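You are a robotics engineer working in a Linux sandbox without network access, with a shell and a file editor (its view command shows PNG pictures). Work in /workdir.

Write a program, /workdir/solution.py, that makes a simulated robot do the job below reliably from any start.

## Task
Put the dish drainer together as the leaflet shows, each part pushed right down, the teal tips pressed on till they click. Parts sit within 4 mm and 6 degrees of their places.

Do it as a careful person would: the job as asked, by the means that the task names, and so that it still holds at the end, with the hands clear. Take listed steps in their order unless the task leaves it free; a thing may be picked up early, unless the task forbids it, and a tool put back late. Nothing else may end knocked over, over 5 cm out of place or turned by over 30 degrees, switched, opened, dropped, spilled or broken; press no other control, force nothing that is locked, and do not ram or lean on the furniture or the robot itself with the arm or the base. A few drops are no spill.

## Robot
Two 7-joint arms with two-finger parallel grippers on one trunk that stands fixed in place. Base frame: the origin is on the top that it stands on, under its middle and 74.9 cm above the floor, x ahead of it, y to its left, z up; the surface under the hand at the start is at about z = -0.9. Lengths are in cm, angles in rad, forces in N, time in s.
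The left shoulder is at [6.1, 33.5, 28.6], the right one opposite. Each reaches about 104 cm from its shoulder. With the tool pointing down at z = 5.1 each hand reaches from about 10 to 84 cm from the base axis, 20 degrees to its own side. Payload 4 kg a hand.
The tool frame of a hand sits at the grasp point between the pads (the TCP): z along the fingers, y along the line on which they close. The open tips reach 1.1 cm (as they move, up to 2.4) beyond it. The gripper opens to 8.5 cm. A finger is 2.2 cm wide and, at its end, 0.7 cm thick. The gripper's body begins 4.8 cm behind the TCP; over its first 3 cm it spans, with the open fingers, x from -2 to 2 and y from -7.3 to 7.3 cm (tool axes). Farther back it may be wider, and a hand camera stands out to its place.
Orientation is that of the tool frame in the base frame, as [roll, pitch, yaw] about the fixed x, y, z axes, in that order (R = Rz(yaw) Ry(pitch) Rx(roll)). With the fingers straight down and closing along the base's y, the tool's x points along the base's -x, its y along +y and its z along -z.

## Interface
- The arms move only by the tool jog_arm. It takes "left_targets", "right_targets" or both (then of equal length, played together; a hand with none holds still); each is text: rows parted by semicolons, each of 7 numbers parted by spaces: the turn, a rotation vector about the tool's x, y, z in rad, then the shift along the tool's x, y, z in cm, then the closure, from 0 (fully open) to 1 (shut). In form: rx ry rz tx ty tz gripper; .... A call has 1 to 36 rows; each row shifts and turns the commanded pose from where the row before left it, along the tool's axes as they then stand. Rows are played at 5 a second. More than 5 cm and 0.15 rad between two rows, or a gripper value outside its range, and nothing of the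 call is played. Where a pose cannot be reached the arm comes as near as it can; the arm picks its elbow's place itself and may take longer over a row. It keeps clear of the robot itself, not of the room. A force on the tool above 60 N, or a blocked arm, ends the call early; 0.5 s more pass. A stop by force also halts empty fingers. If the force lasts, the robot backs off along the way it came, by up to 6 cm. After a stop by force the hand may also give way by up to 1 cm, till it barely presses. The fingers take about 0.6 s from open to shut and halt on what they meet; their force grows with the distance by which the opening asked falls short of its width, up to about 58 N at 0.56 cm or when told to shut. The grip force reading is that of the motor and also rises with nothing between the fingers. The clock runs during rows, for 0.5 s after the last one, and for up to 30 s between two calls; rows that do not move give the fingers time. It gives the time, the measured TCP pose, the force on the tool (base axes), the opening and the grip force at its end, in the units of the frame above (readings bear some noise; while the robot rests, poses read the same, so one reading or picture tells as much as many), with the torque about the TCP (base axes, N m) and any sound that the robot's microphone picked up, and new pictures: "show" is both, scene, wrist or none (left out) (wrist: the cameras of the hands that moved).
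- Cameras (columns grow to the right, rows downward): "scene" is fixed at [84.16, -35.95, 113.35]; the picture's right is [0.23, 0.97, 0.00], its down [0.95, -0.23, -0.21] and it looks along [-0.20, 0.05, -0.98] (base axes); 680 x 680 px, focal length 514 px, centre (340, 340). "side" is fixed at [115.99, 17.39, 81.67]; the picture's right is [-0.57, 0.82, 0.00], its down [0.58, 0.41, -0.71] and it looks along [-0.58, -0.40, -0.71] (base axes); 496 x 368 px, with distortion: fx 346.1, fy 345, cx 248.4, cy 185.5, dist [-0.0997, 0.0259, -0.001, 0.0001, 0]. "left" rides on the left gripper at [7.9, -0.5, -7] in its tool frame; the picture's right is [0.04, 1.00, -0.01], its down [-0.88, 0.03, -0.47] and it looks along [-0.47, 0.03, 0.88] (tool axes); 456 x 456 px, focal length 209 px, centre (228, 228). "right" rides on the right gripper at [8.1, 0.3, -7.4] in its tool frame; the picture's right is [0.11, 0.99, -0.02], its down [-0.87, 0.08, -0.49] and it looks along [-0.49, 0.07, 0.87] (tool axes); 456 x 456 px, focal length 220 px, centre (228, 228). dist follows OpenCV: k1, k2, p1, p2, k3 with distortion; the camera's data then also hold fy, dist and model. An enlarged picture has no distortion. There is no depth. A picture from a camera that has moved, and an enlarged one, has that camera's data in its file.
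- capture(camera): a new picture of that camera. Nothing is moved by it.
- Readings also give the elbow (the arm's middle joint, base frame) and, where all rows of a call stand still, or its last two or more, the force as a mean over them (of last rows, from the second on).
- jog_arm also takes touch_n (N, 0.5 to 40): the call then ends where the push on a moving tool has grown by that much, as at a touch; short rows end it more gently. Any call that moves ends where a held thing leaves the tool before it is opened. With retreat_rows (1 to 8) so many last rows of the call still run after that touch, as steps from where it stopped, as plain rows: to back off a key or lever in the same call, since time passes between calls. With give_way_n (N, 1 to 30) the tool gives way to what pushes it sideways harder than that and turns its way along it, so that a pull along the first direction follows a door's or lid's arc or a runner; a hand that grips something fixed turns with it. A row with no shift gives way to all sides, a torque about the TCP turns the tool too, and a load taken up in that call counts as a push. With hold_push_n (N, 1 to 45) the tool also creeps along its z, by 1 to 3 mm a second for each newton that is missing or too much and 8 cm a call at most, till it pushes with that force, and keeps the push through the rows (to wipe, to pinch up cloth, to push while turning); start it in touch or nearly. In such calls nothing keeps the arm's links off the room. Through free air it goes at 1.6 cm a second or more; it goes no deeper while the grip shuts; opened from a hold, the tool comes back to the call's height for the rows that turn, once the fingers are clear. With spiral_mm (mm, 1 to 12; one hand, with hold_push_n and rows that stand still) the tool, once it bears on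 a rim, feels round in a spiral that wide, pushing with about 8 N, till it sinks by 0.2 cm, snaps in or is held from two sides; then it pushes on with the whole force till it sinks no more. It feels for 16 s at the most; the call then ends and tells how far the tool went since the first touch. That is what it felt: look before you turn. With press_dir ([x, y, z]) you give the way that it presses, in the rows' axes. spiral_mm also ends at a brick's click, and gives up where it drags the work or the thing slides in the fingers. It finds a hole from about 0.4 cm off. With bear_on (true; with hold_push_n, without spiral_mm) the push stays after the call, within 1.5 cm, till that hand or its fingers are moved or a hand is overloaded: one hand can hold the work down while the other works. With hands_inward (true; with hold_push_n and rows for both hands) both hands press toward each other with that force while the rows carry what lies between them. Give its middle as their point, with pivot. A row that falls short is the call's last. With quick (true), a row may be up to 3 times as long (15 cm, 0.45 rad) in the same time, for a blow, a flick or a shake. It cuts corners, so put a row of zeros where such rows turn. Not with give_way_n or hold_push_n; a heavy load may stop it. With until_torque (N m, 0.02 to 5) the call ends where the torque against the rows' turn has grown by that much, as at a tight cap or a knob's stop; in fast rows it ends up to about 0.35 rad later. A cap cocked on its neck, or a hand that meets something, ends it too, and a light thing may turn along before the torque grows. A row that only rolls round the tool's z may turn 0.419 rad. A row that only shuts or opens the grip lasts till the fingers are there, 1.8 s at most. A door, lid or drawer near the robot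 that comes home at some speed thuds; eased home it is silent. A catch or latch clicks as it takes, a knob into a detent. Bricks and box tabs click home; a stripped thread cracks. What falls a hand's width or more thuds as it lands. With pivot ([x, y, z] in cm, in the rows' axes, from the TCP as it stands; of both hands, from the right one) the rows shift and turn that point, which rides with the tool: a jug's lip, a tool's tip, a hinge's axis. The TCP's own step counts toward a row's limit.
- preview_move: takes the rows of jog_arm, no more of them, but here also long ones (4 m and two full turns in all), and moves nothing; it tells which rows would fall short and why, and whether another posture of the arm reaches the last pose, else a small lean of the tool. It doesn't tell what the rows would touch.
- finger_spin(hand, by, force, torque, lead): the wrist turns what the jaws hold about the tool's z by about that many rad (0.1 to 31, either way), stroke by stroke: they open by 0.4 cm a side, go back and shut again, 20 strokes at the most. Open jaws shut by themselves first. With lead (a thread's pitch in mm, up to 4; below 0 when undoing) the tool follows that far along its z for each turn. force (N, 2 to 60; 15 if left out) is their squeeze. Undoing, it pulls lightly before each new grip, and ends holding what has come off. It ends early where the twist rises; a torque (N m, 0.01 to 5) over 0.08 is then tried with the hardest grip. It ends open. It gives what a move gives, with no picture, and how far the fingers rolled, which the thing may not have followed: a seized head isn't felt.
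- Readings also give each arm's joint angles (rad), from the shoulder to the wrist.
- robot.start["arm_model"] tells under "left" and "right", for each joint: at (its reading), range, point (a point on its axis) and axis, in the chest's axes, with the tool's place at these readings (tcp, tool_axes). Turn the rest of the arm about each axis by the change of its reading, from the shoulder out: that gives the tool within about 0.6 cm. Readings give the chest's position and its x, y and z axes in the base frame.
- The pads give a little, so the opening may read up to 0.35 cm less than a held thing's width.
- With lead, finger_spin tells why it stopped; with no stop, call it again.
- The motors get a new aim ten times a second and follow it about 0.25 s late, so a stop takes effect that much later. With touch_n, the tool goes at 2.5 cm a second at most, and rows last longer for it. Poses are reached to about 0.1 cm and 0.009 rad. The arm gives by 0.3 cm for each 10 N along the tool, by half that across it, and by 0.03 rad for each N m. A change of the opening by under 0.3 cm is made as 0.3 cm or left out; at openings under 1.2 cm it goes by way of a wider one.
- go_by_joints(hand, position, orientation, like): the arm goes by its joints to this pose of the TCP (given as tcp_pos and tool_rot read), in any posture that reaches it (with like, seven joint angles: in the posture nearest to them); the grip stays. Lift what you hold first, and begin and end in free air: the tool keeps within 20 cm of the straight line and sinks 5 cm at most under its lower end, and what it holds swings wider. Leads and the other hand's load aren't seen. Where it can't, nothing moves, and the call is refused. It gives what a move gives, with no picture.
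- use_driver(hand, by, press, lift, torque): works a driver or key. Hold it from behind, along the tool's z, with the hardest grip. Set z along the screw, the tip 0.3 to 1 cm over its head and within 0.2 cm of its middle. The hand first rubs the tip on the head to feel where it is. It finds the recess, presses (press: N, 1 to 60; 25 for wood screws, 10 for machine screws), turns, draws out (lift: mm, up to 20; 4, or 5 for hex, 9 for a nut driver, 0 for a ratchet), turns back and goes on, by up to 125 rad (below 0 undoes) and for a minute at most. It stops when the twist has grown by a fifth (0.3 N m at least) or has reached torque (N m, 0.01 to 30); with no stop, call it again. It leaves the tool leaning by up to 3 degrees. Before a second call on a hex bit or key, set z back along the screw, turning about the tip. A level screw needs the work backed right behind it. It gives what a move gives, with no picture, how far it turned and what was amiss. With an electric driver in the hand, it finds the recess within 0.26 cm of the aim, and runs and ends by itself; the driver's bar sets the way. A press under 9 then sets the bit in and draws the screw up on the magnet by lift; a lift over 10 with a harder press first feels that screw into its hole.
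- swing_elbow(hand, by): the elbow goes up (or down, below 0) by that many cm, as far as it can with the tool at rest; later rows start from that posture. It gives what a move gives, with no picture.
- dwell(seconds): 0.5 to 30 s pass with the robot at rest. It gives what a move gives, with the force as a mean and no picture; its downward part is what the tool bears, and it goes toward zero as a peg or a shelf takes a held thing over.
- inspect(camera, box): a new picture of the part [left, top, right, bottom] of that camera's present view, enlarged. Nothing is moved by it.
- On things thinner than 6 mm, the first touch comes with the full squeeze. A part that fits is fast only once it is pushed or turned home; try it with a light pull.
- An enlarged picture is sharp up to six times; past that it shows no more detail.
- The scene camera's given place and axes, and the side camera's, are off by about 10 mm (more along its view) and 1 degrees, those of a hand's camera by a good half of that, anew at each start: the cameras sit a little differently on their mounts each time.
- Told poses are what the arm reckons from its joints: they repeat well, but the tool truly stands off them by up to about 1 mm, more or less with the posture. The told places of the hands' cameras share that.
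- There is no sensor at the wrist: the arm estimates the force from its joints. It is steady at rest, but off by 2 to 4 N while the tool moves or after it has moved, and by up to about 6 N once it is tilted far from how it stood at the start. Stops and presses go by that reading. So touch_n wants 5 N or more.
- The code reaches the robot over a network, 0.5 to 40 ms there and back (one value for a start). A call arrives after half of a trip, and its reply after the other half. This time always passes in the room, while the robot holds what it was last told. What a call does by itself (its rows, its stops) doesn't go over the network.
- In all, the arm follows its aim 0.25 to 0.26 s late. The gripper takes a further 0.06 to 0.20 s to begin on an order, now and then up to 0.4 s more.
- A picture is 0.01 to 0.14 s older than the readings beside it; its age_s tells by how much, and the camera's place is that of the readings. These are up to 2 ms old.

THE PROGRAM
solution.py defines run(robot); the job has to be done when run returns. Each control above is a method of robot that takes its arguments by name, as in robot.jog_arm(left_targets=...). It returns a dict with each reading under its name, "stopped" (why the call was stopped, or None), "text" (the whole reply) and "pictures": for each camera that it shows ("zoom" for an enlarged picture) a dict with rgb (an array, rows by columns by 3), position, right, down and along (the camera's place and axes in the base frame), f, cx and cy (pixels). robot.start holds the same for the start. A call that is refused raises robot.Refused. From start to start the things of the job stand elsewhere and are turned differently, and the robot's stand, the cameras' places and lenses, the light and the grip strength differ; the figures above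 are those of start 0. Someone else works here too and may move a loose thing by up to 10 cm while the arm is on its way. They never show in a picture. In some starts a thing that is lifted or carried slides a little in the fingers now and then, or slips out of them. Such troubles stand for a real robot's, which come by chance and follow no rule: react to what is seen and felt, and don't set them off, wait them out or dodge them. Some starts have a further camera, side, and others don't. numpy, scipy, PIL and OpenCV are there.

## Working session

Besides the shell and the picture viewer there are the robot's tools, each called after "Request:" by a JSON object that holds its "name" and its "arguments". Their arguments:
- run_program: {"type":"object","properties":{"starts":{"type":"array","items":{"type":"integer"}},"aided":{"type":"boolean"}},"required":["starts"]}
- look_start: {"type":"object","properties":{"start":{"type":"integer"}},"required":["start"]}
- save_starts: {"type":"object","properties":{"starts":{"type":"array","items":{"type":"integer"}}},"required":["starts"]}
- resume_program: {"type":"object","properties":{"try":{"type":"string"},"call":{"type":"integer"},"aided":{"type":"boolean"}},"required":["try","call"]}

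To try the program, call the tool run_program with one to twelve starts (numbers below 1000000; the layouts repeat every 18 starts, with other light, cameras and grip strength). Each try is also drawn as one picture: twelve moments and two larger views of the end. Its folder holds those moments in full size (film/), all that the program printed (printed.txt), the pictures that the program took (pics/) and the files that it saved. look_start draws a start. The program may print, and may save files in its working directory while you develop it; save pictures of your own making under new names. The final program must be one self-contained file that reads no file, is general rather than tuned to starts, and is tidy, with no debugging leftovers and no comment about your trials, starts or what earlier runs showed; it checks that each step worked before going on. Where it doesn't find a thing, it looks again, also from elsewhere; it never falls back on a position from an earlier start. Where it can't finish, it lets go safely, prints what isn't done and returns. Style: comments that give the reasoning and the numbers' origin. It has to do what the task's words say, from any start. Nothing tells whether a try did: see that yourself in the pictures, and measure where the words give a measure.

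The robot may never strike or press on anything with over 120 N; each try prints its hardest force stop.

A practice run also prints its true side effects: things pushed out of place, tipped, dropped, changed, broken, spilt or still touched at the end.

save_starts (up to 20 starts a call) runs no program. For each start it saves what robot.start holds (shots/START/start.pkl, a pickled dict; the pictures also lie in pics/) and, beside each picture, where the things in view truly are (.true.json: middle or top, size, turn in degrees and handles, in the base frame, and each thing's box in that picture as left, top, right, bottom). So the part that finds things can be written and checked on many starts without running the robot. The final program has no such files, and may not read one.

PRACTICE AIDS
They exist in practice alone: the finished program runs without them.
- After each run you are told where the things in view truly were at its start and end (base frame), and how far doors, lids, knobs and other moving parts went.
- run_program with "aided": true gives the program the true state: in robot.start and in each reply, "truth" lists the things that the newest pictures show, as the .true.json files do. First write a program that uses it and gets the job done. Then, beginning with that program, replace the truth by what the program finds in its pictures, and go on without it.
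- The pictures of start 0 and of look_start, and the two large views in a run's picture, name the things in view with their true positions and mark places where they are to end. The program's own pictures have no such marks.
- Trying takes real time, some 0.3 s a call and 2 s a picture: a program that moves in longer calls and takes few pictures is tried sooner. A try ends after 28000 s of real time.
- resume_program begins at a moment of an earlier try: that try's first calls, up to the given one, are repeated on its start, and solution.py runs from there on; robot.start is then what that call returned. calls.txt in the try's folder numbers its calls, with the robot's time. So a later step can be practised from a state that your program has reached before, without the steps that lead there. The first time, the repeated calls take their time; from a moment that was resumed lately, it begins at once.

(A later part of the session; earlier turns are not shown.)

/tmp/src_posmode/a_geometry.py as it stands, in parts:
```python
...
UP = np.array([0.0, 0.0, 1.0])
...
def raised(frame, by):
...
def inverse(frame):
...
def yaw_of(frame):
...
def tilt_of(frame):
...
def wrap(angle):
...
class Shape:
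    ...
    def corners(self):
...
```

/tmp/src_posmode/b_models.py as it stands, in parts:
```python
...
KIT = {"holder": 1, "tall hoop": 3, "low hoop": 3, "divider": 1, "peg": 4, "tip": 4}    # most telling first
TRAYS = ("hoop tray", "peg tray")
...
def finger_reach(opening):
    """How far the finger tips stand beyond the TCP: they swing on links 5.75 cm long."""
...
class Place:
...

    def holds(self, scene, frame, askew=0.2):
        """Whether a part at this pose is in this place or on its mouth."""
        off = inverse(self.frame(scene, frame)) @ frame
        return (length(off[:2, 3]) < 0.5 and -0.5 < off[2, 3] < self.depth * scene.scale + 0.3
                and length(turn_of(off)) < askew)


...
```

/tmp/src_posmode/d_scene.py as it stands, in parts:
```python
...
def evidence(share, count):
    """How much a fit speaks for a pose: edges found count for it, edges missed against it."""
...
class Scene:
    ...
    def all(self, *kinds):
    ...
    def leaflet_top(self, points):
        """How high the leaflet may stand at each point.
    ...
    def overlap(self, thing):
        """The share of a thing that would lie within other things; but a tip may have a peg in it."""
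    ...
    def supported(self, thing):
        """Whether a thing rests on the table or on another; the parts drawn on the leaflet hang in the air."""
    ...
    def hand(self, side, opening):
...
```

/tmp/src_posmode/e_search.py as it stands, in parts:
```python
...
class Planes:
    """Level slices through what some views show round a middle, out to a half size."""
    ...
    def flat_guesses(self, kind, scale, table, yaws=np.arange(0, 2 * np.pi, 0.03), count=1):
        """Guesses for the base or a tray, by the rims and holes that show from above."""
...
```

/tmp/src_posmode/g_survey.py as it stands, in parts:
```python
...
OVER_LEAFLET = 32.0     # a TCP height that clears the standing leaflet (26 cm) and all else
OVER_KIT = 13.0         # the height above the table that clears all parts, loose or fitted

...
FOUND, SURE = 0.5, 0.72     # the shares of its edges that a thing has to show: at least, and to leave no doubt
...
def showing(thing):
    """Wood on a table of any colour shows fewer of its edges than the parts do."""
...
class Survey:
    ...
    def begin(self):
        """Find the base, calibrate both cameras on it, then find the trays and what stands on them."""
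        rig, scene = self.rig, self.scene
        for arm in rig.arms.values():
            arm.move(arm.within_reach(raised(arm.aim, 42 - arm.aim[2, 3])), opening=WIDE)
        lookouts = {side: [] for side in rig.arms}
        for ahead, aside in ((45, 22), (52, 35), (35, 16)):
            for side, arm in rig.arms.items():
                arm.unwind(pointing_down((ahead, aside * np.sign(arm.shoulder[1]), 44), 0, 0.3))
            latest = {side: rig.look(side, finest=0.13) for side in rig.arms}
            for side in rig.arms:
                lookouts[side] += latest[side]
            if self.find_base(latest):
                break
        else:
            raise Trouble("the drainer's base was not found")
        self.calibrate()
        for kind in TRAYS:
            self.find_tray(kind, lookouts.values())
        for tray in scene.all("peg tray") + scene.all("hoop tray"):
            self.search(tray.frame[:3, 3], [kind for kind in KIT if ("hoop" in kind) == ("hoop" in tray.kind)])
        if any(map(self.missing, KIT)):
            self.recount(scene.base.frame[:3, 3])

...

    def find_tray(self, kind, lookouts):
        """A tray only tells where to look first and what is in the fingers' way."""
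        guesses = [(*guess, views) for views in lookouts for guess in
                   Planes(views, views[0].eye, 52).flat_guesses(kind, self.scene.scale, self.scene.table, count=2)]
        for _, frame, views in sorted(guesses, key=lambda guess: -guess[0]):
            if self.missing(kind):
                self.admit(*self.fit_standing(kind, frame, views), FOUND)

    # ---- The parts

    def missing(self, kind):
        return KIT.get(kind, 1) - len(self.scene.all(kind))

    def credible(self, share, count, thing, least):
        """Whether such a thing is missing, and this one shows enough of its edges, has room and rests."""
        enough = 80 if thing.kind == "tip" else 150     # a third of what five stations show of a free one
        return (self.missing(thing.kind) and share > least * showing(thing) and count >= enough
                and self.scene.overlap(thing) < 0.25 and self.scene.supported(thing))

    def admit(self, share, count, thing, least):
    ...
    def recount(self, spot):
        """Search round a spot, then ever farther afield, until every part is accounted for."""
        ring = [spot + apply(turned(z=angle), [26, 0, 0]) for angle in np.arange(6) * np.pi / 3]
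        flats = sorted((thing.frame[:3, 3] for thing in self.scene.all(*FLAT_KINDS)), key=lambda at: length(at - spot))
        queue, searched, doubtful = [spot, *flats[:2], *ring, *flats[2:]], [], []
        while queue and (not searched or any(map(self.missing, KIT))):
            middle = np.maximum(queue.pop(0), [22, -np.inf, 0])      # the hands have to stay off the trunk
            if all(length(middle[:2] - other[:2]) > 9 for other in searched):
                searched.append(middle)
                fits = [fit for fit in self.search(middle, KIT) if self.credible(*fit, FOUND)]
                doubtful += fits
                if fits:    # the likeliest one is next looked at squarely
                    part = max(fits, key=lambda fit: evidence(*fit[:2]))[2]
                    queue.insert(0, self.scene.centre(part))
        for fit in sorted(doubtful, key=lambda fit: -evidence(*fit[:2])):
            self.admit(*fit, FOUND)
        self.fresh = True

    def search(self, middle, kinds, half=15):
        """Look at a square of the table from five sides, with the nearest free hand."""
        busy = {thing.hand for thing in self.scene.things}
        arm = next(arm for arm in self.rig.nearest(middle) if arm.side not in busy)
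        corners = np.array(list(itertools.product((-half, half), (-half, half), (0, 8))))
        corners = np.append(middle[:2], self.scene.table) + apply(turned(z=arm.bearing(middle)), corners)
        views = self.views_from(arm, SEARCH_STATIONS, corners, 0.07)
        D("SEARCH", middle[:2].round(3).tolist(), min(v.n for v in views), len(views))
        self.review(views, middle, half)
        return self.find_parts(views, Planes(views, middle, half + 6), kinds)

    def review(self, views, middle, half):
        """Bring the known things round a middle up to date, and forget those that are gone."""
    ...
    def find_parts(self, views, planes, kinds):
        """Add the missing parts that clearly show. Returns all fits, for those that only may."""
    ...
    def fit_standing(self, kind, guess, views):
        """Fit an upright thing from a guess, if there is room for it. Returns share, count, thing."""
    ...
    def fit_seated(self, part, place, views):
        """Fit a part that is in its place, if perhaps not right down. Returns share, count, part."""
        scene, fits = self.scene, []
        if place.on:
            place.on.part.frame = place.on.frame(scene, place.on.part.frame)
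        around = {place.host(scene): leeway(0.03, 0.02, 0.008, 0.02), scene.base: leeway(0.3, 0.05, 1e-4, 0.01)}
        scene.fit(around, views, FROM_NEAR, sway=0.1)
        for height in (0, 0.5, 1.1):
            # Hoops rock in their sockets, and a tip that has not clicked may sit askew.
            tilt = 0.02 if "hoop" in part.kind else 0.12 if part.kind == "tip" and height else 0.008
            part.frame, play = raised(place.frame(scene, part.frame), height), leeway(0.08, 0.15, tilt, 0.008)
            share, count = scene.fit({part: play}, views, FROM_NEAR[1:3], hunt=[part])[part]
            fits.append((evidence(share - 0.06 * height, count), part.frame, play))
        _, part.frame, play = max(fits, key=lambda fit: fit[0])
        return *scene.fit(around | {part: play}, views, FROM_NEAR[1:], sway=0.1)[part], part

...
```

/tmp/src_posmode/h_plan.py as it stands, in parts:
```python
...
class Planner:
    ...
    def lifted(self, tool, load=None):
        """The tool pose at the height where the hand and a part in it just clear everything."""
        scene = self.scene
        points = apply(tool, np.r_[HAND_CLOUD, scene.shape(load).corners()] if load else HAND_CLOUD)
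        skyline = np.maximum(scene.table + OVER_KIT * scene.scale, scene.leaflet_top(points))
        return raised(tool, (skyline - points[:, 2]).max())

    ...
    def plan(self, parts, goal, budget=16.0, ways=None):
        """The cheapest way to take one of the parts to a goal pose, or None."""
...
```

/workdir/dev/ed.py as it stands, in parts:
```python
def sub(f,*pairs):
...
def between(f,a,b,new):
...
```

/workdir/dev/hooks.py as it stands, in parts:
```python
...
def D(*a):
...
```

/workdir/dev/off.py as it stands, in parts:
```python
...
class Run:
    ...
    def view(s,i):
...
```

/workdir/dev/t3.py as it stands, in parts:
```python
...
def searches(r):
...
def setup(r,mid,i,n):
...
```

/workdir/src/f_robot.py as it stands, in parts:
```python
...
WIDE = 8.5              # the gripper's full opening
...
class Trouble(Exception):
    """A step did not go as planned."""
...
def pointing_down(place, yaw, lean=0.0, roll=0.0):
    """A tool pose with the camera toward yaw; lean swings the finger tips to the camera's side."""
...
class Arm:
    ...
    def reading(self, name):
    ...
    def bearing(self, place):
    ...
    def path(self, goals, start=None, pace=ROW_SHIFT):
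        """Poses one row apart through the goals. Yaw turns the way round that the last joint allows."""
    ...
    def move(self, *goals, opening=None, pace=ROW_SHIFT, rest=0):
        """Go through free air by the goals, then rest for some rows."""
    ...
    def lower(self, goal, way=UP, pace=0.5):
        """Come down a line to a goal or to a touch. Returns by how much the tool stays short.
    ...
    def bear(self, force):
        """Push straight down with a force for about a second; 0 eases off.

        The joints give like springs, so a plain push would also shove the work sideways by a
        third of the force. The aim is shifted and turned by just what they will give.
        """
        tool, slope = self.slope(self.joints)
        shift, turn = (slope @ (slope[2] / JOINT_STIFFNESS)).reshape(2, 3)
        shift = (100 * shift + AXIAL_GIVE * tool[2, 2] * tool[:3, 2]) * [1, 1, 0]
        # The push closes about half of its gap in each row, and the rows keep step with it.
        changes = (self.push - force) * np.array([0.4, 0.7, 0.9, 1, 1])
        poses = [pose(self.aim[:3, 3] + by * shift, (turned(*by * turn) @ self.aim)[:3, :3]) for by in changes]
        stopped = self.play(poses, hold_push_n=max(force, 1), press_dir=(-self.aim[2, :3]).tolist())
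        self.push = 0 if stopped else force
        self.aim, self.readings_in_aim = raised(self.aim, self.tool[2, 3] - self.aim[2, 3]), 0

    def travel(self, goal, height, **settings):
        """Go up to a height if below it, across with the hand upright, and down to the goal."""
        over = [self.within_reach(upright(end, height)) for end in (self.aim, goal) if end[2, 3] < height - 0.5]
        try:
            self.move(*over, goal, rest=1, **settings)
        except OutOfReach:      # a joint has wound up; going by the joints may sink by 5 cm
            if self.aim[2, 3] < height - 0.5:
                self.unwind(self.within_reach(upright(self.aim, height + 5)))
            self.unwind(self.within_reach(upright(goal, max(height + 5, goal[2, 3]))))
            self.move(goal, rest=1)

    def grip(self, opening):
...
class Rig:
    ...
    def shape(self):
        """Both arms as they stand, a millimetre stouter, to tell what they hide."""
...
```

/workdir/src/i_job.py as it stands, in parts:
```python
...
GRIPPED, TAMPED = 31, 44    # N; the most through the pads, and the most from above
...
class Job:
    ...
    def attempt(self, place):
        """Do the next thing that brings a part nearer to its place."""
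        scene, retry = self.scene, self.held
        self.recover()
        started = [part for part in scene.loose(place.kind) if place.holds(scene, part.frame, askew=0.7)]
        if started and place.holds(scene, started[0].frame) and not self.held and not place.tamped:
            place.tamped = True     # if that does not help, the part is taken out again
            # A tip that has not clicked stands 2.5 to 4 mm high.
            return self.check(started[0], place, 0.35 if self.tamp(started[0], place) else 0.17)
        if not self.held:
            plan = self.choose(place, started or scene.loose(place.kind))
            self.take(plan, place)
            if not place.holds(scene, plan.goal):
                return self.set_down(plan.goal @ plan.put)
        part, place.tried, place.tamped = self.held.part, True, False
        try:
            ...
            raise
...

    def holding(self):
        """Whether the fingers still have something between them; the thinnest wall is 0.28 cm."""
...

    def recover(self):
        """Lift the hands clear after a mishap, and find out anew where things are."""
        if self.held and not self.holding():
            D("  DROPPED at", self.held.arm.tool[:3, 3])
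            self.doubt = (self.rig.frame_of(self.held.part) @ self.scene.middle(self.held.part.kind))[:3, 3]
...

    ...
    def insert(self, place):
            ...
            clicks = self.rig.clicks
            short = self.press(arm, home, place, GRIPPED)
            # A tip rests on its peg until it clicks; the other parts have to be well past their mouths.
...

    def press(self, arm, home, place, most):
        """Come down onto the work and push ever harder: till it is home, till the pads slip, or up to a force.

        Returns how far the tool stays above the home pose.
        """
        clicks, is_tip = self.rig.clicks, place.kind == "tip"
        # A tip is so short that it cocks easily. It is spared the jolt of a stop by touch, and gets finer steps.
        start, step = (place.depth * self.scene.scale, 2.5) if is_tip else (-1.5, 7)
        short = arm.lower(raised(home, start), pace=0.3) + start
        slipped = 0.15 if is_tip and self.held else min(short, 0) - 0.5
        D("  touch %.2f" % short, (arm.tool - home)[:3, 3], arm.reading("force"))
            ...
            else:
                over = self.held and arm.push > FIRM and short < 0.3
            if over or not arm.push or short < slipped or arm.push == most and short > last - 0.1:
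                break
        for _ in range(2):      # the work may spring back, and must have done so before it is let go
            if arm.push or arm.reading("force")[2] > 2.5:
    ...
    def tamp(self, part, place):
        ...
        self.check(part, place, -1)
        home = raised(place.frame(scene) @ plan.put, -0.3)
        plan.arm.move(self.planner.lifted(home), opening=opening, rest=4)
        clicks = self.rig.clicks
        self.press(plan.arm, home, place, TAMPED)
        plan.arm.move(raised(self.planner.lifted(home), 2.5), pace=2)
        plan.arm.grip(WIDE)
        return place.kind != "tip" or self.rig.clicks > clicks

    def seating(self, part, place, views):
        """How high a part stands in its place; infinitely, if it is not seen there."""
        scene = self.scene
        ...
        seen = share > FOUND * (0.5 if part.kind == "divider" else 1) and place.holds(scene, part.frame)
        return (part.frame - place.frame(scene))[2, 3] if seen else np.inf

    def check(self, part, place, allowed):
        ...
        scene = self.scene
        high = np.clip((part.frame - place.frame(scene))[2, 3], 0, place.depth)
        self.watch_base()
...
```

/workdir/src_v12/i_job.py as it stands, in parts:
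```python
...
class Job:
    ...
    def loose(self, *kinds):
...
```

```bash
cd /workdir && cat src/e_search.py; cat dev/off.py; cat dev/t3.py | head -40
```

```text
# --------------------------------------------------------------------------
# Finding things from scratch. The views are laid onto level planes, and each
# thing's outline is tried there at every place and yaw. The edge fit above then
# refines the best guesses and tells the true ones from the false.
# --------------------------------------------------------------------------

CELL, DIRECTIONS = 0.2, 16      # the planes' grid (half a wire's radius), and edge directions told apart


class Planes:
    """Level slices through what some views show round a middle, out to a half size."""

    def __init__(self, views, middle, half):
        self.views, self.cache = views, {}
        self.corner = np.asarray(middle[:2], float) - half
        self.size = tuple(int(v) for v in np.broadcast_to(2 * np.asarray(half) / CELL, 2))

    def holds(self, point):
        return (abs((point[:2] - self.corner) / CELL / self.size - 0.5) < 0.5).all()

    def slice(self, feature, height):
        """An array [y, x]: the mean log blue, or how far from dark or teal the least such view is.

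        A point inside a dark part looks dark from everywhere, so the last two carve out the parts
        wherever most of the camera stations see them.
        """
        layers, seen = [], collections.defaultdict(bool)
        for view in self.views:
            lens = np.array([[view.f, 0, view.middle[0] - 0.5], [0, view.f, view.middle[1] - 0.5], [0, 0, 1]])
            plane = np.array([[CELL, 0, self.corner[0]], [0, CELL, self.corner[1]], [0, 0, height], [0, 0, 1]])
            red, green, blue = np.moveaxis(view.log_rgb, 2, 0)
            image = red - green if feature == "teal" else red if feature == "dark" else blue
            layers.append(cv2.warpPerspective(image, lens @ inverse(view.frame)[:3] @ plane, self.size,
                                              flags=cv2.INTER_LINEAR | cv2.WARP_INVERSE_MAP, borderValue=np.nan))
            seen[view.station] |= np.isfinite(layers[-1])
        if feature != "blue":
            return np.where(2 * sum(seen.values()) > len(seen), np.fmax.reduce(layers), np.float32("nan"))
        count = np.isfinite(layers).sum(0)
        return np.where(count > 0, np.nansum(layers, 0) / np.maximum(count, 1), np.nan).astype(np.float32)

    def edge_maps(self, feature, height):
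        """For each direction, how clearly the slice rises that way near each second cell (0 to 1)."""
        key = feature, round(height, 1)
        if key not in self.cache:
            layer = self.slice(*key)
            rise = np.nan_to_num([cv2.Sobel(layer, -1, 1, 0), cv2.Sobel(layer, -1, 0, 1)]) / 4
            size = np.hypot(*rise) + 1e-6
            clear = size ** 2 / (size ** 2 + (0.06 if feature == "blue" else 0.15) ** 2)
            maps = []
            for angle in np.arange(DIRECTIONS, dtype=np.float32) * 2 * np.pi / DIRECTIONS:
                agree = np.maximum((rise[0] * np.cos(angle) + rise[1] * np.sin(angle)) / size - 0.7, 0) / 0.3
                maps.append(cv2.dilate(clear * agree, np.ones((3, 3)))[::2, ::2])
            # Print and grain rise every way; taking off the mean leaves them no credit.
            self.cache[key] = np.array(maps) - np.mean(maps, 0)
        return self.cache[key]

    def guesses(self, feature, points, ways, yaws, count):
        """The best (score, pose) for an outline given as points and the ways in which the slice rises."""
        pad = int(length(points[:, :2]).max() / (2 * CELL)) + 2
        maps = {z: np.pad(self.edge_maps(feature, z), ((0, 0), (pad, pad), (pad, pad))) for z in set(points[:, 2])}
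        rows, columns = np.array(maps[points[0, 2]].shape[1:]) - 2 * pad
        scores = np.zeros((len(yaws), rows, columns), np.float32)
        for i, yaw in enumerate(yaws):
            cells = np.round(apply(turned(z=yaw), points)[:, :2] / (2 * CELL)).astype(int) + pad
            bins = np.round((np.arctan2(ways[:, 1], ways[:, 0]) + yaw) * DIRECTIONS / (2 * np.pi)).astype(int)
            for (x, y), z, direction in zip(cells, points[:, 2], bins % DIRECTIONS):
                scores[i] += maps[z][direction, y:y + rows, x:x + columns]
        best = scores.max(0) / len(points)
        peaks = np.argwhere(best == ndimage.maximum_filter(best, 5))
        peaks = peaks[np.argsort(-best[tuple(peaks.T)])[:count]]
        spots = self.corner + peaks[:, ::-1] * 2 * CELL
        return [(best[y, x], pose((*spot, 0), (0, 0, yaws[scores[:, y, x].argmax()])))
                for (y, x), spot in zip(peaks, spots)]

    def flat_guesses(self, kind, scale, table, yaws=np.arange(0, 2 * np.pi, 0.03), count=1):
        """Guesses for the base or a tray, by the rims and holes that show from above."""
        edges = Edges(SHAPES[kind].at(pose((0, 0, table)), scale), [], 500 * UP, 1.3)
        points = np.c_[edges.place[:, :2], edges.place[:, 2].round(1)]
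        found = self.guesses("blue", points, edges.out * edges.sign[:, None], yaws, count)
        return [(score, raised(frame, table)) for score, frame in found]

    def standing_guesses(self, kind, scale, floor):
        """Guesses for a part that stands upright on a floor, by its cross-sections at a few heights."""
        solid_holder = Shape.of([box((-2.8, -4.5, 0), (2.8, 4.5, HEIGHT["holder"]), TEAL)])
        shape = (solid_holder if kind == "holder" else SHAPES[kind]).at(pose((0, 0, floor)), scale)
        height = HEIGHT[kind] * scale
        levels = floor + (np.array([height / 2]) if kind == "tip" else np.arange(height - 0.4, 2.5, -2.0))
        _, place, tangent, off_face, _ = shape.outline(500 * UP, 0.5)
        ways = unit(np.cross(tangent, UP))
        ways *= np.sign((ways * off_face).sum(1))[:, None]
        points = np.concatenate([np.c_[place[:, :2], np.full(len(place), z)] for z in levels])
        ways = np.tile(ways, (len(levels), 1))
        on_rim = (shape.distance(points - 0.12 * ways) < 0) & (shape.distance(points + 0.3 * ways) > 0.2)
        yaws = [0.0] if kind in ROUND_KINDS else np.arange(0, np.pi, 0.07)
        found = self.guesses("teal" if kind in TEAL_KINDS else "dark", points[on_rim], ways[on_rim], yaws, 40)
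        return [raised(frame, floor) for score, frame in found if score > 0.15]

    def strays(self, kind, scene):
        """A grid [x, y, z], 2 cells fine: 1 in unknown things of a part's colour, -1 in known things."""
        heights = scene.table + np.arange(-1, 36) * 2 * CELL
        teal = np.clip((-0.12 - np.nan_to_num([self.slice("teal", z) for z in heights])) / 0.25, 0, 1)
        if kind in TEAL_KINDS:
            grid = teal
        else:   # Black is what is darker than its surroundings, and not much wider than the part.
            disc = cv2.getStructuringElement(cv2.MORPH_ELLIPSE, (41, 41) if kind == "divider" else (13, 13))
            dark = np.array([self.slice("dark", z) for z in heights])
            dark = np.array([cv2.morphologyEx(layer, cv2.MORPH_BLACKHAT, disc)
                             for layer in np.nan_to_num(dark, nan=np.nanmedian(dark))])
            grid = dark ** 2 / (dark ** 2 + 0.4 ** 2) * (1 - teal)
        grid = ndimage.maximum_filter(grid, (1, 3, 3))[:, ::2, ::2].T.copy()
        origin = np.append(self.corner, heights[0])
        cells = origin + np.moveaxis(np.indices(grid.shape), 0, -1) * 2 * CELL
        for thing in scene.things:
            near = (length(cells - thing.frame[:3, 3]) < (19 if thing.kind in FLAT_KINDS else 12)) & (not thing.hand)
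            near &= cells[..., 2] < scene.shape(thing).corners()[:, 2].max() + 1
            gap = np.concatenate([scene.shape(thing).distance(part) for part in np.array_split(cells[near], 20)])
            halo = -0.1 if thing.kind in FLAT_KINDS else 0.5     # the views carve a known part out too large
            grid[near] = np.minimum(grid[near], np.select([gap < -0.1, gap < halo], [-1, 0], 1))
        grid[..., 0] = -1
        return origin, grid

    def fallen_guesses(self, kind, scene, count):
        """Guesses for a part in any pose, by how well it fills what no known thing accounts for.

        Many poses are thrown at such cells, half of them level, and the best climb uphill at random.
        """
        origin, grid = self.strays(kind, scene)
        seeds = origin + np.argwhere(grid > 0.5) * 2 * CELL
        if not len(seeds):
            return []
        random, throws = np.random.default_rng(0), 200_000
        from_middle = inverse(scene.middle(kind))
        core = random.permutation(SHAPES[kind].at(from_middle, scene.scale).skin(0.8))[:40, :3]

        def placed(turns, middles):
            return core @ turns.as_matrix().transpose(0, 2, 1) + middles[:, None]

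        def fill(turns, middles):
            cells = (placed(turns, middles) - origin) / (2 * CELL)
            filled = ndimage.map_coordinates(grid, cells.T, order=1, cval=-1).mean(0)
            # Views from above leave heights vague; of equal poses the lowest is the likeliest.
            return filled - 0.015 * (middles[:, 2] - scene.table)

        angles = Rotation.from_quat(random.normal(size=(throws, 4))).as_euler("xyz")
        angles[::2, :2] = np.round(angles[::2, :2] / (np.pi / 2)) * np.pi / 2
        turns = Rotation.from_euler("xyz", angles)
        middles = random.choice(seeds, throws) - turns.apply(random.choice(core, throws))
        # The best of each 4 cm square, or one large stain would draw them all.
        order = np.argsort(-fill(turns, middles))[:throws // 10]
        squares = middles[order, :2] // 4 @ [1, 1000]
        best = np.concatenate([order[squares == square][:150:3] for square in np.unique(squares)])
        turns, middles = turns[best], middles[best]
        scores = fill(turns, middles)
        for stride in np.geomspace(1, 0.1, 150):
            new_turns = Rotation.from_rotvec(random.normal(0, 0.2 * stride, middles.shape)) * turns
            new_middles = middles + random.normal(0, 0.6 * stride, middles.shape)
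            new_scores = fill(new_turns, new_middles)
            better = (new_scores > scores)[:, None]
            turns = Rotation.from_quat(np.where(better, new_turns.as_quat(), turns.as_quat()))
            middles, scores = np.where(better, new_middles, middles), np.maximum(scores, new_scores)
        points, chosen, apart = placed(turns, middles), [], 2.5 if kind == "holder" else 1.3
        for i in np.argsort(-scores):
            rivals = [k for k in chosen if length((middles[k] - middles[i])[:2]) < 4]
            if (len(chosen) < count and len(rivals) < (2 if kind == "tip" else 4) and scores[i] > 0.25
                    and all(length(points[i][:, None] - points[k]).min(1).max() > apart for k in rivals)):
                chosen.append(i)
        D("   guesses", kind, scores[chosen].round(2))
        return [pose(middles[i], turns[i].as_matrix()) @ from_middle for i in chosen]
from common import *
import time,sys
for _f in sorted(glob.glob('/workdir/src/[a-z]_*.py')): exec(compile(open(_f).read(),_f,'exec'))
np.set_printoptions(precision=3,suppress=True,linewidth=200,legacy='1.25')
def D(*a): print(*a)
NAMES={'drainer base':'base','tall black hoop':'tall hoop','low teal hoop':'low hoop','cutlery holder':'holder','black peg':'peg','teal tip':'tip','black divider':'divider'}
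def true_things(T):
    return [Thing(NAMES[t['name']],pose(t['centre'][:2]+[t['foot_top_z'][0]],(0,0,np.radians(t['yaw']+90*('hoop' in t['name']))))) for t in T if t['name'] in NAMES]
class Run:
    def __init__(s,d):
        s.d=d=glob.glob('/workdir/runs/'+d)[0]; s.meta,s.calls=pickle.load(open(d+'/log.pkl','rb'))
        s.files=sorted(glob.glob(d+'/pics/*_zoom.png'),key=lambda f:int(os.path.basename(f).split('_')[0])); s.start=int(d.split('start')[1].split('_')[0])
        s.scene=Scene()
        L=[i for i in starts() if i%18==s.start%18][0]; s.T=sorted(truth(L),key=lambda t:t['name']!='drainer base')
    def view(s,i):
        m=s.meta[i]; v=View(loadpic(s.files[i]),m['camera'],s.scene.mounts,m['tools'],Shape(**m['robot'])); v.station=m['station']; v.n=i; return v
    def views(s,c0,c1): return [s.view(i) for i,m in enumerate(s.meta) if c0<=m['call']<=c1]
    def restore(s,i):
        m=s.meta[i]; s.scene.mounts.update(m['mounts']); s.scene.scale=m['scale']; s.scene.things=[]
        for k,f,h,p in m['things']:
            t=Thing(k,f.copy()); t.hand=h; s.scene.things.append(t)
def overlay(sc,v,things=None,gain=1.):
    im=np.clip(v.rgb*gain,0,255).astype(np.uint8)
    for t in sc.things if things is None else things:
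        e=sc.edges(t,v)
        if len(e):
            o,c=e.measure(.15)
            for p,oo,cc in zip(v.project(e.place),o,c): cv2.circle(im,(int(p[0]*16),int(p[1]*16)),10,(0,255,0) if cc>.4 and abs(oo)<max(.06,.8*v.pixel_at(e.place)) else (255,0,0),-1,cv2.LINE_AA,4)
    cv2.putText(im,f'{v.n} {v.camera}',(3,14),0,.5,(255,255,0),1)
    return cv2.resize(im,(456,456*im.shape[0]//im.shape[1]),interpolation=cv2.INTER_AREA)
# replay the searches of runs
from off import *
import off,re
class FR: pass
def searches(r):
    for l in open(r.d+'/dev.txt'):
        if ' SEARCH ' in l:
            m=re.search(r'\[(.*)\] (\d+) (\d+)',l); yield np.array(eval(m[1])+(0,)),int(m[2]),int(m[3])
def setup(r,mid,i,n):
    r.restore(i); sc=r.scene
    for t,m in zip(sc.things,r.meta[i]['things']): t.place=m[3] or None
    rig=FR(); rig.scene=sc; return Survey(rig),[r.view(k) for k in range(i,i+n)][::-1]
if __name__=='__main__':
  log=[]; off.D=lambda *a: log.append(a)
  for name in sys.argv[1:]:
    r=Run(name); t0=time.time(); log.clear()
    for k,(mid,i,n) in enumerate(list(searches(r))[:2]):
        S,vs=setup(r,mid,i,n); S.review(vs,mid,15); print([v.shift[:3,3].round(2) for v in vs[::4]])
        S.find_parts(vs,Planes(vs,mid,21),[q for q in KIT if ('hoop' in q)==k])
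        if k==0: mont([overlay(r.scene,v) for v in vs[::2][:8]],4,'/tmp/m.png')
    print(name,[(l[1][:4],l[2]) for l in log if l[0] in('  confirm','   fallen') and l[2]>.45],'%.0fs'%(time.time()-t0))
```

```bash
cd /workdir && grep -n "FOUND\|TROUBLE\|DROPPED\|SEARCH\|pre-grasp\|gripped" runs/023_start43/dev.txt | sed -n '/DROPPED/,$p' | cut -c1-150 | awk 'NR>0' | grep -n "" | sed -n 1,60p | cut -d: -f3-; cat dev/t14.py | head -30; cat dev/t12.py | head -20
```

```text
 476.3 #371   DROPPED at [39.57 -8.45 21.94]
 498.0 #397 SEARCH [39.594, -8.348] 183 20
 542.3 #422 SEARCH [40.45, -18.202] 203 20
 591.7 #448 SEARCH [57.046, 6.76] 223 20
 641.1 #474 SEARCH [65.594, -8.348] 243 20
 679.5 #500 SEARCH [26.594, 14.168] 263 20
 719.2 #526 SEARCH [22.0, -8.348] 283 20
 762.8 #551 SEARCH [31.36, -14.004] 303 20
 807.3 #576 SEARCH [26.594, -30.865] 323 20
 850.7 #601 SEARCH [52.594, -30.865] 343 20
 886.8 #626 SEARCH [46.934, -54.854] 363 20
 919.2 #651 SEARCH [56.991, -50.486] 383 20
 919.2 #651   FOUND divider 0.65 575 [ 30.321 -18.867   1.451] up [ 0.995  0.096 -0.027]
 957.0 #659 pre-grasp 0.76 116 [ 0.034  0.008 -0.   ] [ 0.001  0.002 -0.011]
 961.2 #662 pre-grasp 0.96 136 [ 0.161 -0.01  -0.001] [0.001 0.004 0.017]
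 966.5 #666 gripped 0.0 of 0.38 [0.4, -2.5, -1.1] [-0.008  0.015  0.275]
 969.0 #668 TROUBLE the fingers missed the divider
 985.0 #695 SEARCH [31.36, -14.004] 407 20
1028.6 #720 SEARCH [40.393, -18.151] 427 20
1077.7 #746 SEARCH [56.975, 6.879] 447 20
1123.0 #772 SEARCH [57.36, -14.004] 467 20
1170.4 #798 SEARCH [44.36, 8.512] 487 20
1214.6 #823 SEARCH [22.0, 8.512] 507 20
1259.8 #850 SEARCH [22.0, -14.004] 527 20
1306.5 #875 SEARCH [22.0, -36.521] 547 20
1343.3 #900 SEARCH [44.36, -36.521] 567 20
1384.8 #925 SEARCH [46.893, -54.809] 587 20
1384.8 #925   FOUND divider 0.51 710 [ 30.326 -19.852  -0.097] up [ 0.   -0.02  1.  ]
1414.0 #929 pre-grasp 0.72 170 [ 0.035 -0.015  0.001] [ 0.001  0.004 -0.001]
1415.9 #932 pre-grasp 0.73 179 [-0.011 -0.023 -0.   ] [0.002 0.006 0.003]
1420.1 #935 gripped 0.0 of 0.38 [-0.2, -1.3, -1.3] [-0.041  0.009 -0.084]
1422.7 #937 TROUBLE the fingers missed the divider
1442.5 #964 SEARCH [30.228, -19.833] 609 20
1486.3 #989 SEARCH [40.43, -18.144] 629 20
1536.9 #1015 SEARCH [57.006, 6.813] 649 20
1586.3 #1041 SEARCH [56.228, -19.833] 669 20
1634.3 #1067 SEARCH [43.228, 2.683] 689 20
1679.1 #1092 SEARCH [22.0, 2.683] 709 20
1725.2 #1119 SEARCH [22.0, -42.35] 729 20
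1757.0 #1144 SEARCH [43.228, -42.35] 749 20
1793.6 #1169 SEARCH [46.933, -54.828] 769 20
1793.6 #1169   FOUND divider 0.54 305 [ 27.517 -29.859   1.335] up [-0.725  0.688  0.038]
1832.1 #1177 pre-grasp 0.28 134 [ 0.095 -0.027  0.001] [-0.     0.     0.033]
1832.1 #1177 TROUBLE the divider is no longer where it was
1854.1 #1203 SEARCH [28.416, -24.971] 792 20
1897.9 #1228 SEARCH [40.457, -18.129] 812 20
1940.7 #1253 SEARCH [46.9, -54.836] 832 20
1972.1 #1278 SEARCH [54.416, -24.971] 852 20
2017.0 #1303 SEARCH [41.416, -2.454] 872 20
2062.0 #1328 SEARCH [22.0, -2.454] 892 20
2105.9 #1353 SEARCH [22.0, -47.487] 912 20
2138.8 #1378 SEARCH [22.0, -33.067] 932 20
2176.1 #1403 SEARCH [41.416, -47.487] 952 20
2213.2 #1429 SEARCH [56.993, 6.81] 972 20
2213.2 #1429   FOUND divider 0.57 576 [ 12.308 -38.036   0.977] up [ 0.845 -0.533 -0.037]
2249.1 #1435 TROUBLE no divider was found that can be taken
2274.3 #1461 SEARCH [22.0, -38.036] 994 20
2309.2 #1486 SEARCH [28.13, -23.283] 1014 20
2351.5 #1511 SEARCH [40.49, -18.273] 1034 20
2391.3 #1536 SEARCH [46.924, -54.876] 1054 20
# planner state at a view of a run
from t3 import *
class Fake:
    Refused=Exception
    def __init__(s,i): s.start=load(i)
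def state(name,i):
    r=Run(name); sc=r.scene; rig=Rig(Fake(0),sc); i%=len(r.meta); r.restore(i); places=leaflet()
    for pl in places:
        if pl.on and not pl.on.part: continue
        for t,m in zip(sc.things,r.meta[i]['things']):
            if m[3] and t.kind==pl.kind and length((t.frame-pl.frame(sc))[:3,3])<1: t.place,pl.part=pl,t
    return r,sc,rig,Planner(rig),places
if __name__=='__main__':
  for name,i in (('016_start31',-1),('016_start29',300)):
    r,sc,rig,P,places=state(name,i)
    part=min(sc.loose('tip'),key=lambda t:length((t.frame-sc.base.frame)[:3,3])); L=inverse(sc.base.frame)@part.frame
    print(name,sc.centre(part),(L@sc.middle('tip'))[:3,3]/sc.scale,L[:3,2]); room=Room(sc,part,part.frame); print('covered',room.covered)
    out=[]
    for g in grasps('tip',sc.scale,True):
        for tool in room.tools(g):
            for gap in (.8,.5,.3):
                c=room.crowding(sc.hand('right',g.width+2*gap),tool,1.0)
                if c<np.inf: out.append((round(g.cost+c+slant(tool),1),round(c,1),gap,g.contact.round(1).tolist(),(inverse(sc.base.frame)@tool)[:3,2].round(2).tolist(),[round(P.strain(a,tool,room.foot),1) for a in rig.arms.values()]))
    print(len(out)); [print(o) for o in sorted(out)[:6]]
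# replay single searches: RUN first_view [first_view ...]
from t3 import *
r=Run(sys.argv[1])
for mid,i,n in searches(r):
    if str(i) in sys.argv[2:]:
        t0=time.time(); print('---',i,mid)
        S,vs=setup(r,mid,i,n); S.review(vs,mid,15)
        fits=S.find_parts(vs,Planes(vs,mid,21),KIT); print('%.0fs'%(time.time()-t0))
        mont([overlay(r.scene,v,None,1.2) for v in vs[:8]],4,'/tmp/m.png')
```

```bash
cd /workdir/dev && cat > /tmp/e.py <<'E'
from ed import *
sub('src/f_robot.py',('''    def travel(self, goal''','''    def ease(self):
        """Take all push off, so that nothing springs away when it is let go."""
        for _ in range(2):
            if self.push or self.reading("force")[2] > 2.5:
                self.bear(0)
        self.move(raised(self.aim, 0.1))    # the last newton, which the controller has to keep

    def travel(self, goal'''),('''about a second; 0 eases off.''','''about a second.'''))
between('src/i_job.py','''        for _ in range(2):      # the work may spring''','''        if self.held and not self.holding():
            raise Trouble(f"the {place.kind} has left''','''        arm.ease()
        D("  ease %.1f" % arm.push, (arm.tool - home)[:3, 3], arm.reading("force"))
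''')
sub('src/i_job.py',
('''    def press(self, arm, home, place, most):
        """Come down onto the work and push ever harder: till it is home, till the pads slip, or up to a force.
''','''    def press(self, arm, home, place, gripped):
        """Come down onto the work and push ever harder, till it is home or the pads slip.
'''),
('''        clicks, is_tip = self.rig.clicks, place.kind == "tip"
''','''        clicks, is_tip, most = self.rig.clicks, place.kind == "tip", GRIPPED if gripped else TAMPED
'''),
('''(place.depth * self.scene.scale, 2.5) if is_tip''','''(min((arm.aim - home)[2, 3], place.depth), 2.5) if is_tip'''),
('''0.15 if is_tip and self.held else''','''0.15 if is_tip and gripped else'''),
('''over = self.held and arm.push''','''over = gripped and arm.push'''),
('''self.press(arm, home, place, GRIPPED)''','''self.press(arm, home, place, gripped=True)'''),
('''        started = [part for part in scene.loose(place.kind) if place.holds(scene, part.frame, askew=0.7)]
        if started and place.holds(scene, started[0].frame) and not self.held and not place.tamped:
            place.tamped = True     # if that does not help, the part is taken out again
''','''        started = [part for part in scene.loose(place.kind) if place.holds(scene, part.frame, askew=0.7)]
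        if started and not self.held and self.wants_tamping(started[0], place):
            place.tamped = True
'''),
('''    def holding(self):''','''    def wants_tamping(self, part, place):
        """Whether a part that stands high in its place is to be pressed down, rather than taken out again."""
        depth, aligned = place.depth - place.height(self.scene, part.frame), place.holds(self.scene, part.frame)
        if part.kind == "tip":      # one that has begun to grip would pull its peg out
            return aligned and (depth > 0.2 or not place.tamped)
        return aligned and depth > 0.5 and not place.tamped

    def holding(self):'''),
('''        home = raised(place.frame(scene) @ plan.put, -0.3)
        plan.arm.move(self.planner.lifted(home), opening=opening, rest=4)
        clicks = self.rig.clicks
        self.press(plan.arm, home, place, TAMPED)
        plan.arm.move(raised(self.planner.lifted(home), 2.5), pace=2)
        plan.arm.grip(WIDE)
        return place.kind != "tip" or self.rig.clicks > clicks
''','''        arm, clicks, home = plan.arm, self.rig.clicks, raised(place.frame(scene) @ plan.put, -0.3)
        if part.kind == "tip" and tilt_of(part.frame) > 0.13:
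            self.straighten(arm, part, place)
        if self.rig.clicks == clicks:
            arm.move(self.planner.lifted(home), opening=opening, rest=4)
            self.press(arm, home, place, gripped=False)
        arm.move(raised(self.planner.lifted(arm.aim), 2.5), pace=2)
        arm.grip(WIDE)
        return place.kind != "tip" or self.rig.clicks > clicks

    def straighten(self, arm, tip, place):
        """Pinch a tip that sits askew from the side toward which it leans, and push it on while so held."""
        scene, spot = self.scene, place.frame(self.scene)[:3, 3]
        outward, leaning = arm.bearing(spot), np.arctan2(tip.frame[1, 2], tip.frame[0, 2])
        home = pointing_down(spot + (finger_reach(1.7) + 0.3) * UP, outward + wrap(2 * (leaning - outward) + np.pi) / 2)
        D("=== STRAIGHTEN", tilt_of(tip.frame))
        arm.move(self.planner.lifted(home), opening=3.8, rest=4)
        if arm.lower(raised(home, place.height(scene, tip.frame))) < 0.3:
            arm.grip(0)
            self.press(arm, home, place, gripped=True)
            arm.grip(3.8)
        arm.move(self.planner.lifted(home), pace=1.1)
'''),
('''        return (part.frame - place.frame(scene))[2, 3] if seen else np.inf''','''        return place.height(scene, part.frame) + tilt_of(part.frame) if seen else np.inf'''),
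('''"""How high a part stands in its place; infinitely, if it is not seen there."""''','''"""How high a part stands in its place, 1 cm off its axis; infinitely, if it is not seen there."""'''),
('''np.clip((part.frame - place.frame(scene))[2, 3], 0, place.depth)''','''np.clip(place.height(scene, part.frame), 0, place.depth)'''),
)
sub('src/b_models.py',('''    def holds(self, scene, frame, askew=0.2):
        """Whether a part at this pose is in this place or on its mouth."""
        off = inverse(self.frame(scene, frame)) @ frame
''','''    def height(self, scene, frame):
        return (frame - self.frame(scene))[2, 3]

    def holds(self, scene, frame, askew=None):
        """Whether a part at this pose is in this place or on its mouth; a tip can jam at 15 degrees."""
        off, askew = inverse(self.frame(scene, frame)) @ frame, askew or (0.45 if self.kind == "tip" else 0.2)
'''))
sub('src/g_survey.py',
('''        for kind in TRAYS:
            self.find_tray(kind, lookouts.values())
        for tray in scene.all("peg tray") + scene.all("hoop tray"):
            self.search(tray.frame[:3, 3], [kind for kind in KIT if ("hoop" in kind) == ("hoop" in tray.kind)])
''','''        self.find_trays(lookouts.values())
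        trays, scene.things = scene.all("peg tray") + scene.all("hoop tray"), [scene.base]
        for tray in trays:      # each is found anew from close by, where its sockets show better
            self.search(tray.frame[:3, 3], stock_only=True)
'''),
('''        for kind in TRAYS:
            if self.missing(kind):
                self.find_tray(kind, [views])
''','''        self.find_trays([views])
'''),
('''self.search(middle, KIT) if''','''self.search(middle) if'''),
('''    def search(self, middle, kinds, half=15):
        """Look at a square of the table from five sides, with the nearest free hand."""
''','''    def search(self, middle, stock_only=False, half=15):
        """Look at a square of the table from five sides, for all parts or for those that its tray is to hold."""
'''),
('''        return self.find_parts(views, Planes(views, middle, half + 6), kinds)
''','''        planes = Planes(views, middle, half + 6)
        stock = [kind for tray in self.scene.all(*TRAYS) if planes.holds(tray.frame[:3, 3])
                 for kind in KIT if ("hoop" in kind) == ("hoop" in tray.kind)]
        return self.find_parts(views, planes, stock if stock_only else KIT)
'''),
('''        return (self.missing(thing.kind) and share > least * showing(thing) and count >= enough
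                and self.scene.overlap(thing) < 0.25 and self.scene.supported(thing))''','''        return (self.missing(thing.kind) and thing not in self.scene.things and share > least * showing(thing)
                and count >= enough and self.scene.overlap(thing) < 0.25 and self.scene.supported(thing))'''),
('''        for height in (0, 0.5, 1.1):''','''        for height in np.arange(0, max(place.depth, 1.1) + 0.1, 0.55):'''),
('''share - 0.06 * height, count''','''share - 0.06 * min(height, 1), count'''),
)
between('src/g_survey.py','''    def find_tray(self''','''    # ---- The parts''','''    def find_trays(self, lookouts):
        """A tray only tells where to look first and what is in the fingers' way.

        The two differ by their sockets alone, so each is tried as either, and the better fit wins.
        """
        scene, fits = self.scene, []
        for views in lookouts:
            planes = Planes(views, views[0].eye, 52)
            fits += [self.fit_standing(kind, frame, views) for kind in filter(self.missing, TRAYS)
                     for _, frame in planes.flat_guesses(kind, scene.scale, scene.table, count=2)]
        for fit in sorted(fits, key=lambda fit: -evidence(fit[0] / showing(fit[2]), fit[1])):
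            D("   tray", fit[2].kind, round(fit[0], 2), fit[1], fit[2].frame[:2, 3], round(yaw_of(fit[2].frame), 2))
            self.admit(*fit, FOUND)

''')
sub('src/h_plan.py',('''        skyline = np.maximum(scene.table + OVER_KIT * scene.scale, scene.leaflet_top(points))
''','''        perched = [scene.shape(part).corners()[:, 2].max() + 0.6 for part in scene.loose()]
        skyline = np.maximum(max([scene.table + OVER_KIT * scene.scale, *perched]), scene.leaflet_top(points))
'''))
sub('src/g_survey.py',('''clears all parts, loose or fitted''','''clears the parts on the trays and the fitted ones'''))
E
python3 -c "exec(open('/tmp/e.py').read())" && cat > t15.py <<'E'
# trays from the lookouts and from close by
from t3 import *
for name in sys.argv[1:]:
  for d in sorted(glob.glob('/workdir/runs/'+name)):
    r=Run(os.path.basename(d)); log=[]; off.D=lambda *a: log.append(a); t0=time.time()
    ss=list(searches(r))
    if len(ss)<2: continue
    S,vs=setup(r,*ss[0]); sc=r.scene; old=sc.all(*TRAYS); sc.things=[sc.base]
    first=[i for i,m in enumerate(r.meta) if not m['things']]
    look=[[r.view(i) for i in first if r.meta[i]['camera']==c] for c in('left','right')]
    S.find_trays(look)
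    f=lambda t:'%s %.0f %.0f %.2f'%(t.kind[:3],*t.frame[:2,3],yaw_of(t.frame)%(np.pi if 'hoop' in t.kind else 2*np.pi))
    out=[os.path.basename(d),'old',[f(t) for t in sorted(old,key=lambda t:t.kind)],'far',[f(t) for t in sorted(sc.all(*TRAYS),key=lambda t:t.kind)]]
    sc.things=[sc.base]; out.append('near')
    for mid,i,n in ss[1::-1]:
        log.clear(); sc.things=[sc.base]
        vs=[r.view(k) for k in range(i,i+n)][::-1]; S.review(vs,mid,15)
        out.append([f(t) for t in sc.all(*TRAYS)]); out.append([(l[1][0],l[2],l[3]) for l in log if l[0]=='   tray'][:2])
    print(*out,'%.0fs'%(time.time()-t0),flush=True)
E
(python3 t15.py '023_start3*' '018_start2*' > /tmp/a.txt 2>&1 &  python3 t15.py '023_start4*' '018_start3*' '018_start1*' > /tmp/b.txt 2>&1; wait); cat /tmp/a.txt /tmp/b.txt | tr -d "'" | cut -c1-260
```

```text
023_start36 old [hoo 65 4 1.45] far [hoo 49 -58 1.29, peg 65 4 1.45] near [hoo 49 -58 1.29] [(h, 0.66, 1370), (p, 0.48, 1111)] [peg 65 4 1.45] [(p, 0.64, 5011), (h, 0.45, 5683)] 25s
023_start37 old [hoo 61 -40 1.76, peg 54 27 2.16] far [hoo 61 -40 1.76, peg 54 27 2.16] near [hoo 61 -40 1.76] [(h, 0.8, 5427), (p, 0.6, 4848)] [peg 54 26 2.16] [(p, 0.72, 5208), (h, 0.52, 5651)] 21s
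023_start38 old [hoo 51 -32 1.94, peg 52 35 1.28] far [hoo 51 -32 1.94, peg 52 35 1.28] near [hoo 51 -32 1.94] [(h, 0.61, 5239), (p, 0.39, 4705)] [peg 52 35 1.28] [(p, 0.64, 4760), (h, 0.45, 5286)] 21s
023_start39 old [hoo 68 -26 2.09, peg 58 36 1.79] far [hoo 68 -26 2.09, peg 58 36 1.79] near [hoo 68 -26 2.09] [(h, 0.73, 5418), (p, 0.52, 4811)] [peg 58 36 1.79] [(p, 0.74, 4741), (h, 0.52, 5390)] 21s
018_start20 old [hoo 51 -32 1.94, peg 52 35 1.28] far [hoo 51 -32 1.94, peg 52 35 1.28] near [hoo 51 -32 1.94] [(h, 0.74, 5196), (p, 0.56, 4590)] [peg 52 35 1.28] [(p, 0.72, 4479), (h, 0.54, 4897)] 22s
018_start21 old [hoo 68 -26 2.08, peg 58 36 1.79] far [hoo 68 -26 2.08, peg 58 36 1.79] near [hoo 68 -26 2.08] [(h, 0.64, 5161), (p, 0.42, 4616)] [peg 58 36 1.79] [(p, 0.74, 4668), (h, 0.52, 5270)] 22s
018_start22 old [hoo 71 -36 2.12, peg 62 26 1.83] far [hoo 71 -36 2.12, peg 62 26 1.83] near [hoo 71 -36 2.13] [(h, 0.68, 5552), (p, 0.48, 4973)] [peg 62 26 1.83] [(p, 0.74, 4969), (h, 0.52, 5612)] 22s
018_start23 old [hoo 51 -36 1.35, peg 57 25 1.54] far [hoo 51 -36 1.35, peg 57 25 1.54] near [hoo 51 -36 1.35] [(h, 0.82, 5505), (p, 0.62, 4877)] [peg 57 25 1.54] [(p, 0.74, 4758), (h, 0.54, 5434)] 24s
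018_start25 old [hoo 47 -55 1.57, peg 57 7 1.34] far [hoo 47 -55 1.57, peg 57 7 1.34] near [hoo 47 -55 1.57] [(h, 0.65, 5432), (p, 0.45, 4840)] [peg 57 7 1.34] [(p, 0.68, 4432), (h, 0.52, 4971)] 23s
018_start27 old [hoo 49 -25 1.69, peg 54 33 1.47] far [hoo 49 -25 1.69, peg 54 33 1.47] near [hoo 49 -25 1.69] [(h, 0.6, 5197), (p, 0.37, 4687)] [peg 54 33 1.47] [(p, 0.54, 4836), (h, 0.35, 5436)] 23s
018_start28 old [hoo 58 -35 1.78, peg 59 28 1.51] far [hoo 58 -35 1.78, peg 59 28 1.51] near [hoo 58 -35 1.78] [(h, 0.69, 5363), (p, 0.51, 4757)] [peg 59 28 1.51] [(p, 0.7, 4892), (h, 0.52, 5553)] 22s
023_start40 old [hoo 71 -36 2.13, peg 62 26 1.83] far [hoo 71 -36 2.13, peg 62 26 1.83] near [hoo 71 -36 2.13] [(h, 0.78, 5702), (p, 0.59, 5201)] [peg 62 26 1.83] [(p, 0.7, 4927), (h, 0.48, 5584)] 21s
023_start41 old [hoo 51 -36 1.35, peg 57 25 1.54] far [hoo 51 -36 1.35, peg 57 25 1.54] near [hoo 51 -36 1.35] [(h, 0.64, 5319), (p, 0.42, 4757)] [peg 57 25 1.53] [(p, 0.64, 4668), (p, 0.64, 4667)] 20s
023_start42 old [hoo 46 -42 1.28, peg 58 20 1.00] far [hoo 46 -42 1.28, peg 58 20 1.00] near [hoo 46 -42 1.27] [(h, 0.75, 5406), (p, 0.54, 4770)] [peg 58 20 1.00] [(p, 0.76, 4496), (h, 0.55, 4992)] 24s
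023_start43 old [hoo 47 -55 1.57, peg 57 7 1.34] far [hoo 47 -55 1.57, peg 57 7 1.34] near [hoo 47 -55 1.57] [(h, 0.77, 5460), (p, 0.59, 4905)] [peg 57 7 1.34] [(p, 0.68, 4553), (h, 0.54, 5076)] 22s
023_start45 old [hoo 49 -25 1.69, peg 54 33 1.47] far [hoo 49 -25 1.69, peg 54 33 1.47] near [hoo 49 -25 1.69] [(h, 0.56, 5137), (h, 0.34, 4891)] [peg 54 33 1.47] [(p, 0.56, 4600), (h, 0.39, 5106)] 23s
023_start46 old [hoo 58 -35 1.77, peg 60 28 1.51] far [hoo 58 -35 1.77, peg 60 28 1.51] near [hoo 58 -35 1.77] [(h, 0.73, 5549), (p, 0.57, 4966)] [peg 60 28 1.51] [(p, 0.73, 4893), (h, 0.54, 5611)] 22s
018_start33 old [hoo 51 -36 1.71, peg 55 23 1.55] far [hoo 51 -36 1.71, peg 55 23 1.55] near [hoo 51 -36 1.71] [(h, 0.72, 5726), (p, 0.55, 5095)] [peg 55 23 1.55] [(p, 0.65, 4927), (h, 0.46, 5553)] 24s
018_start35 old [hoo 61 -35 1.82, peg 63 27 1.87] far [hoo 61 -35 1.82, peg 63 27 1.87] near [hoo 61 -35 1.82] [(h, 0.84, 5687), (p, 0.64, 4978)] [peg 63 27 1.87] [(p, 0.67, 4829), (h, 0.47, 5500)] 22s
018_start19 old [hoo 61 -40 1.77, peg 54 26 2.16] far [hoo 61 -40 1.77, peg 54 26 2.16] near [hoo 61 -40 1.77] [(h, 0.76, 5379), (p, 0.55, 4846)] [peg 54 26 2.16] [(p, 0.7, 5256), (h, 0.51, 5666)] 22s
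```

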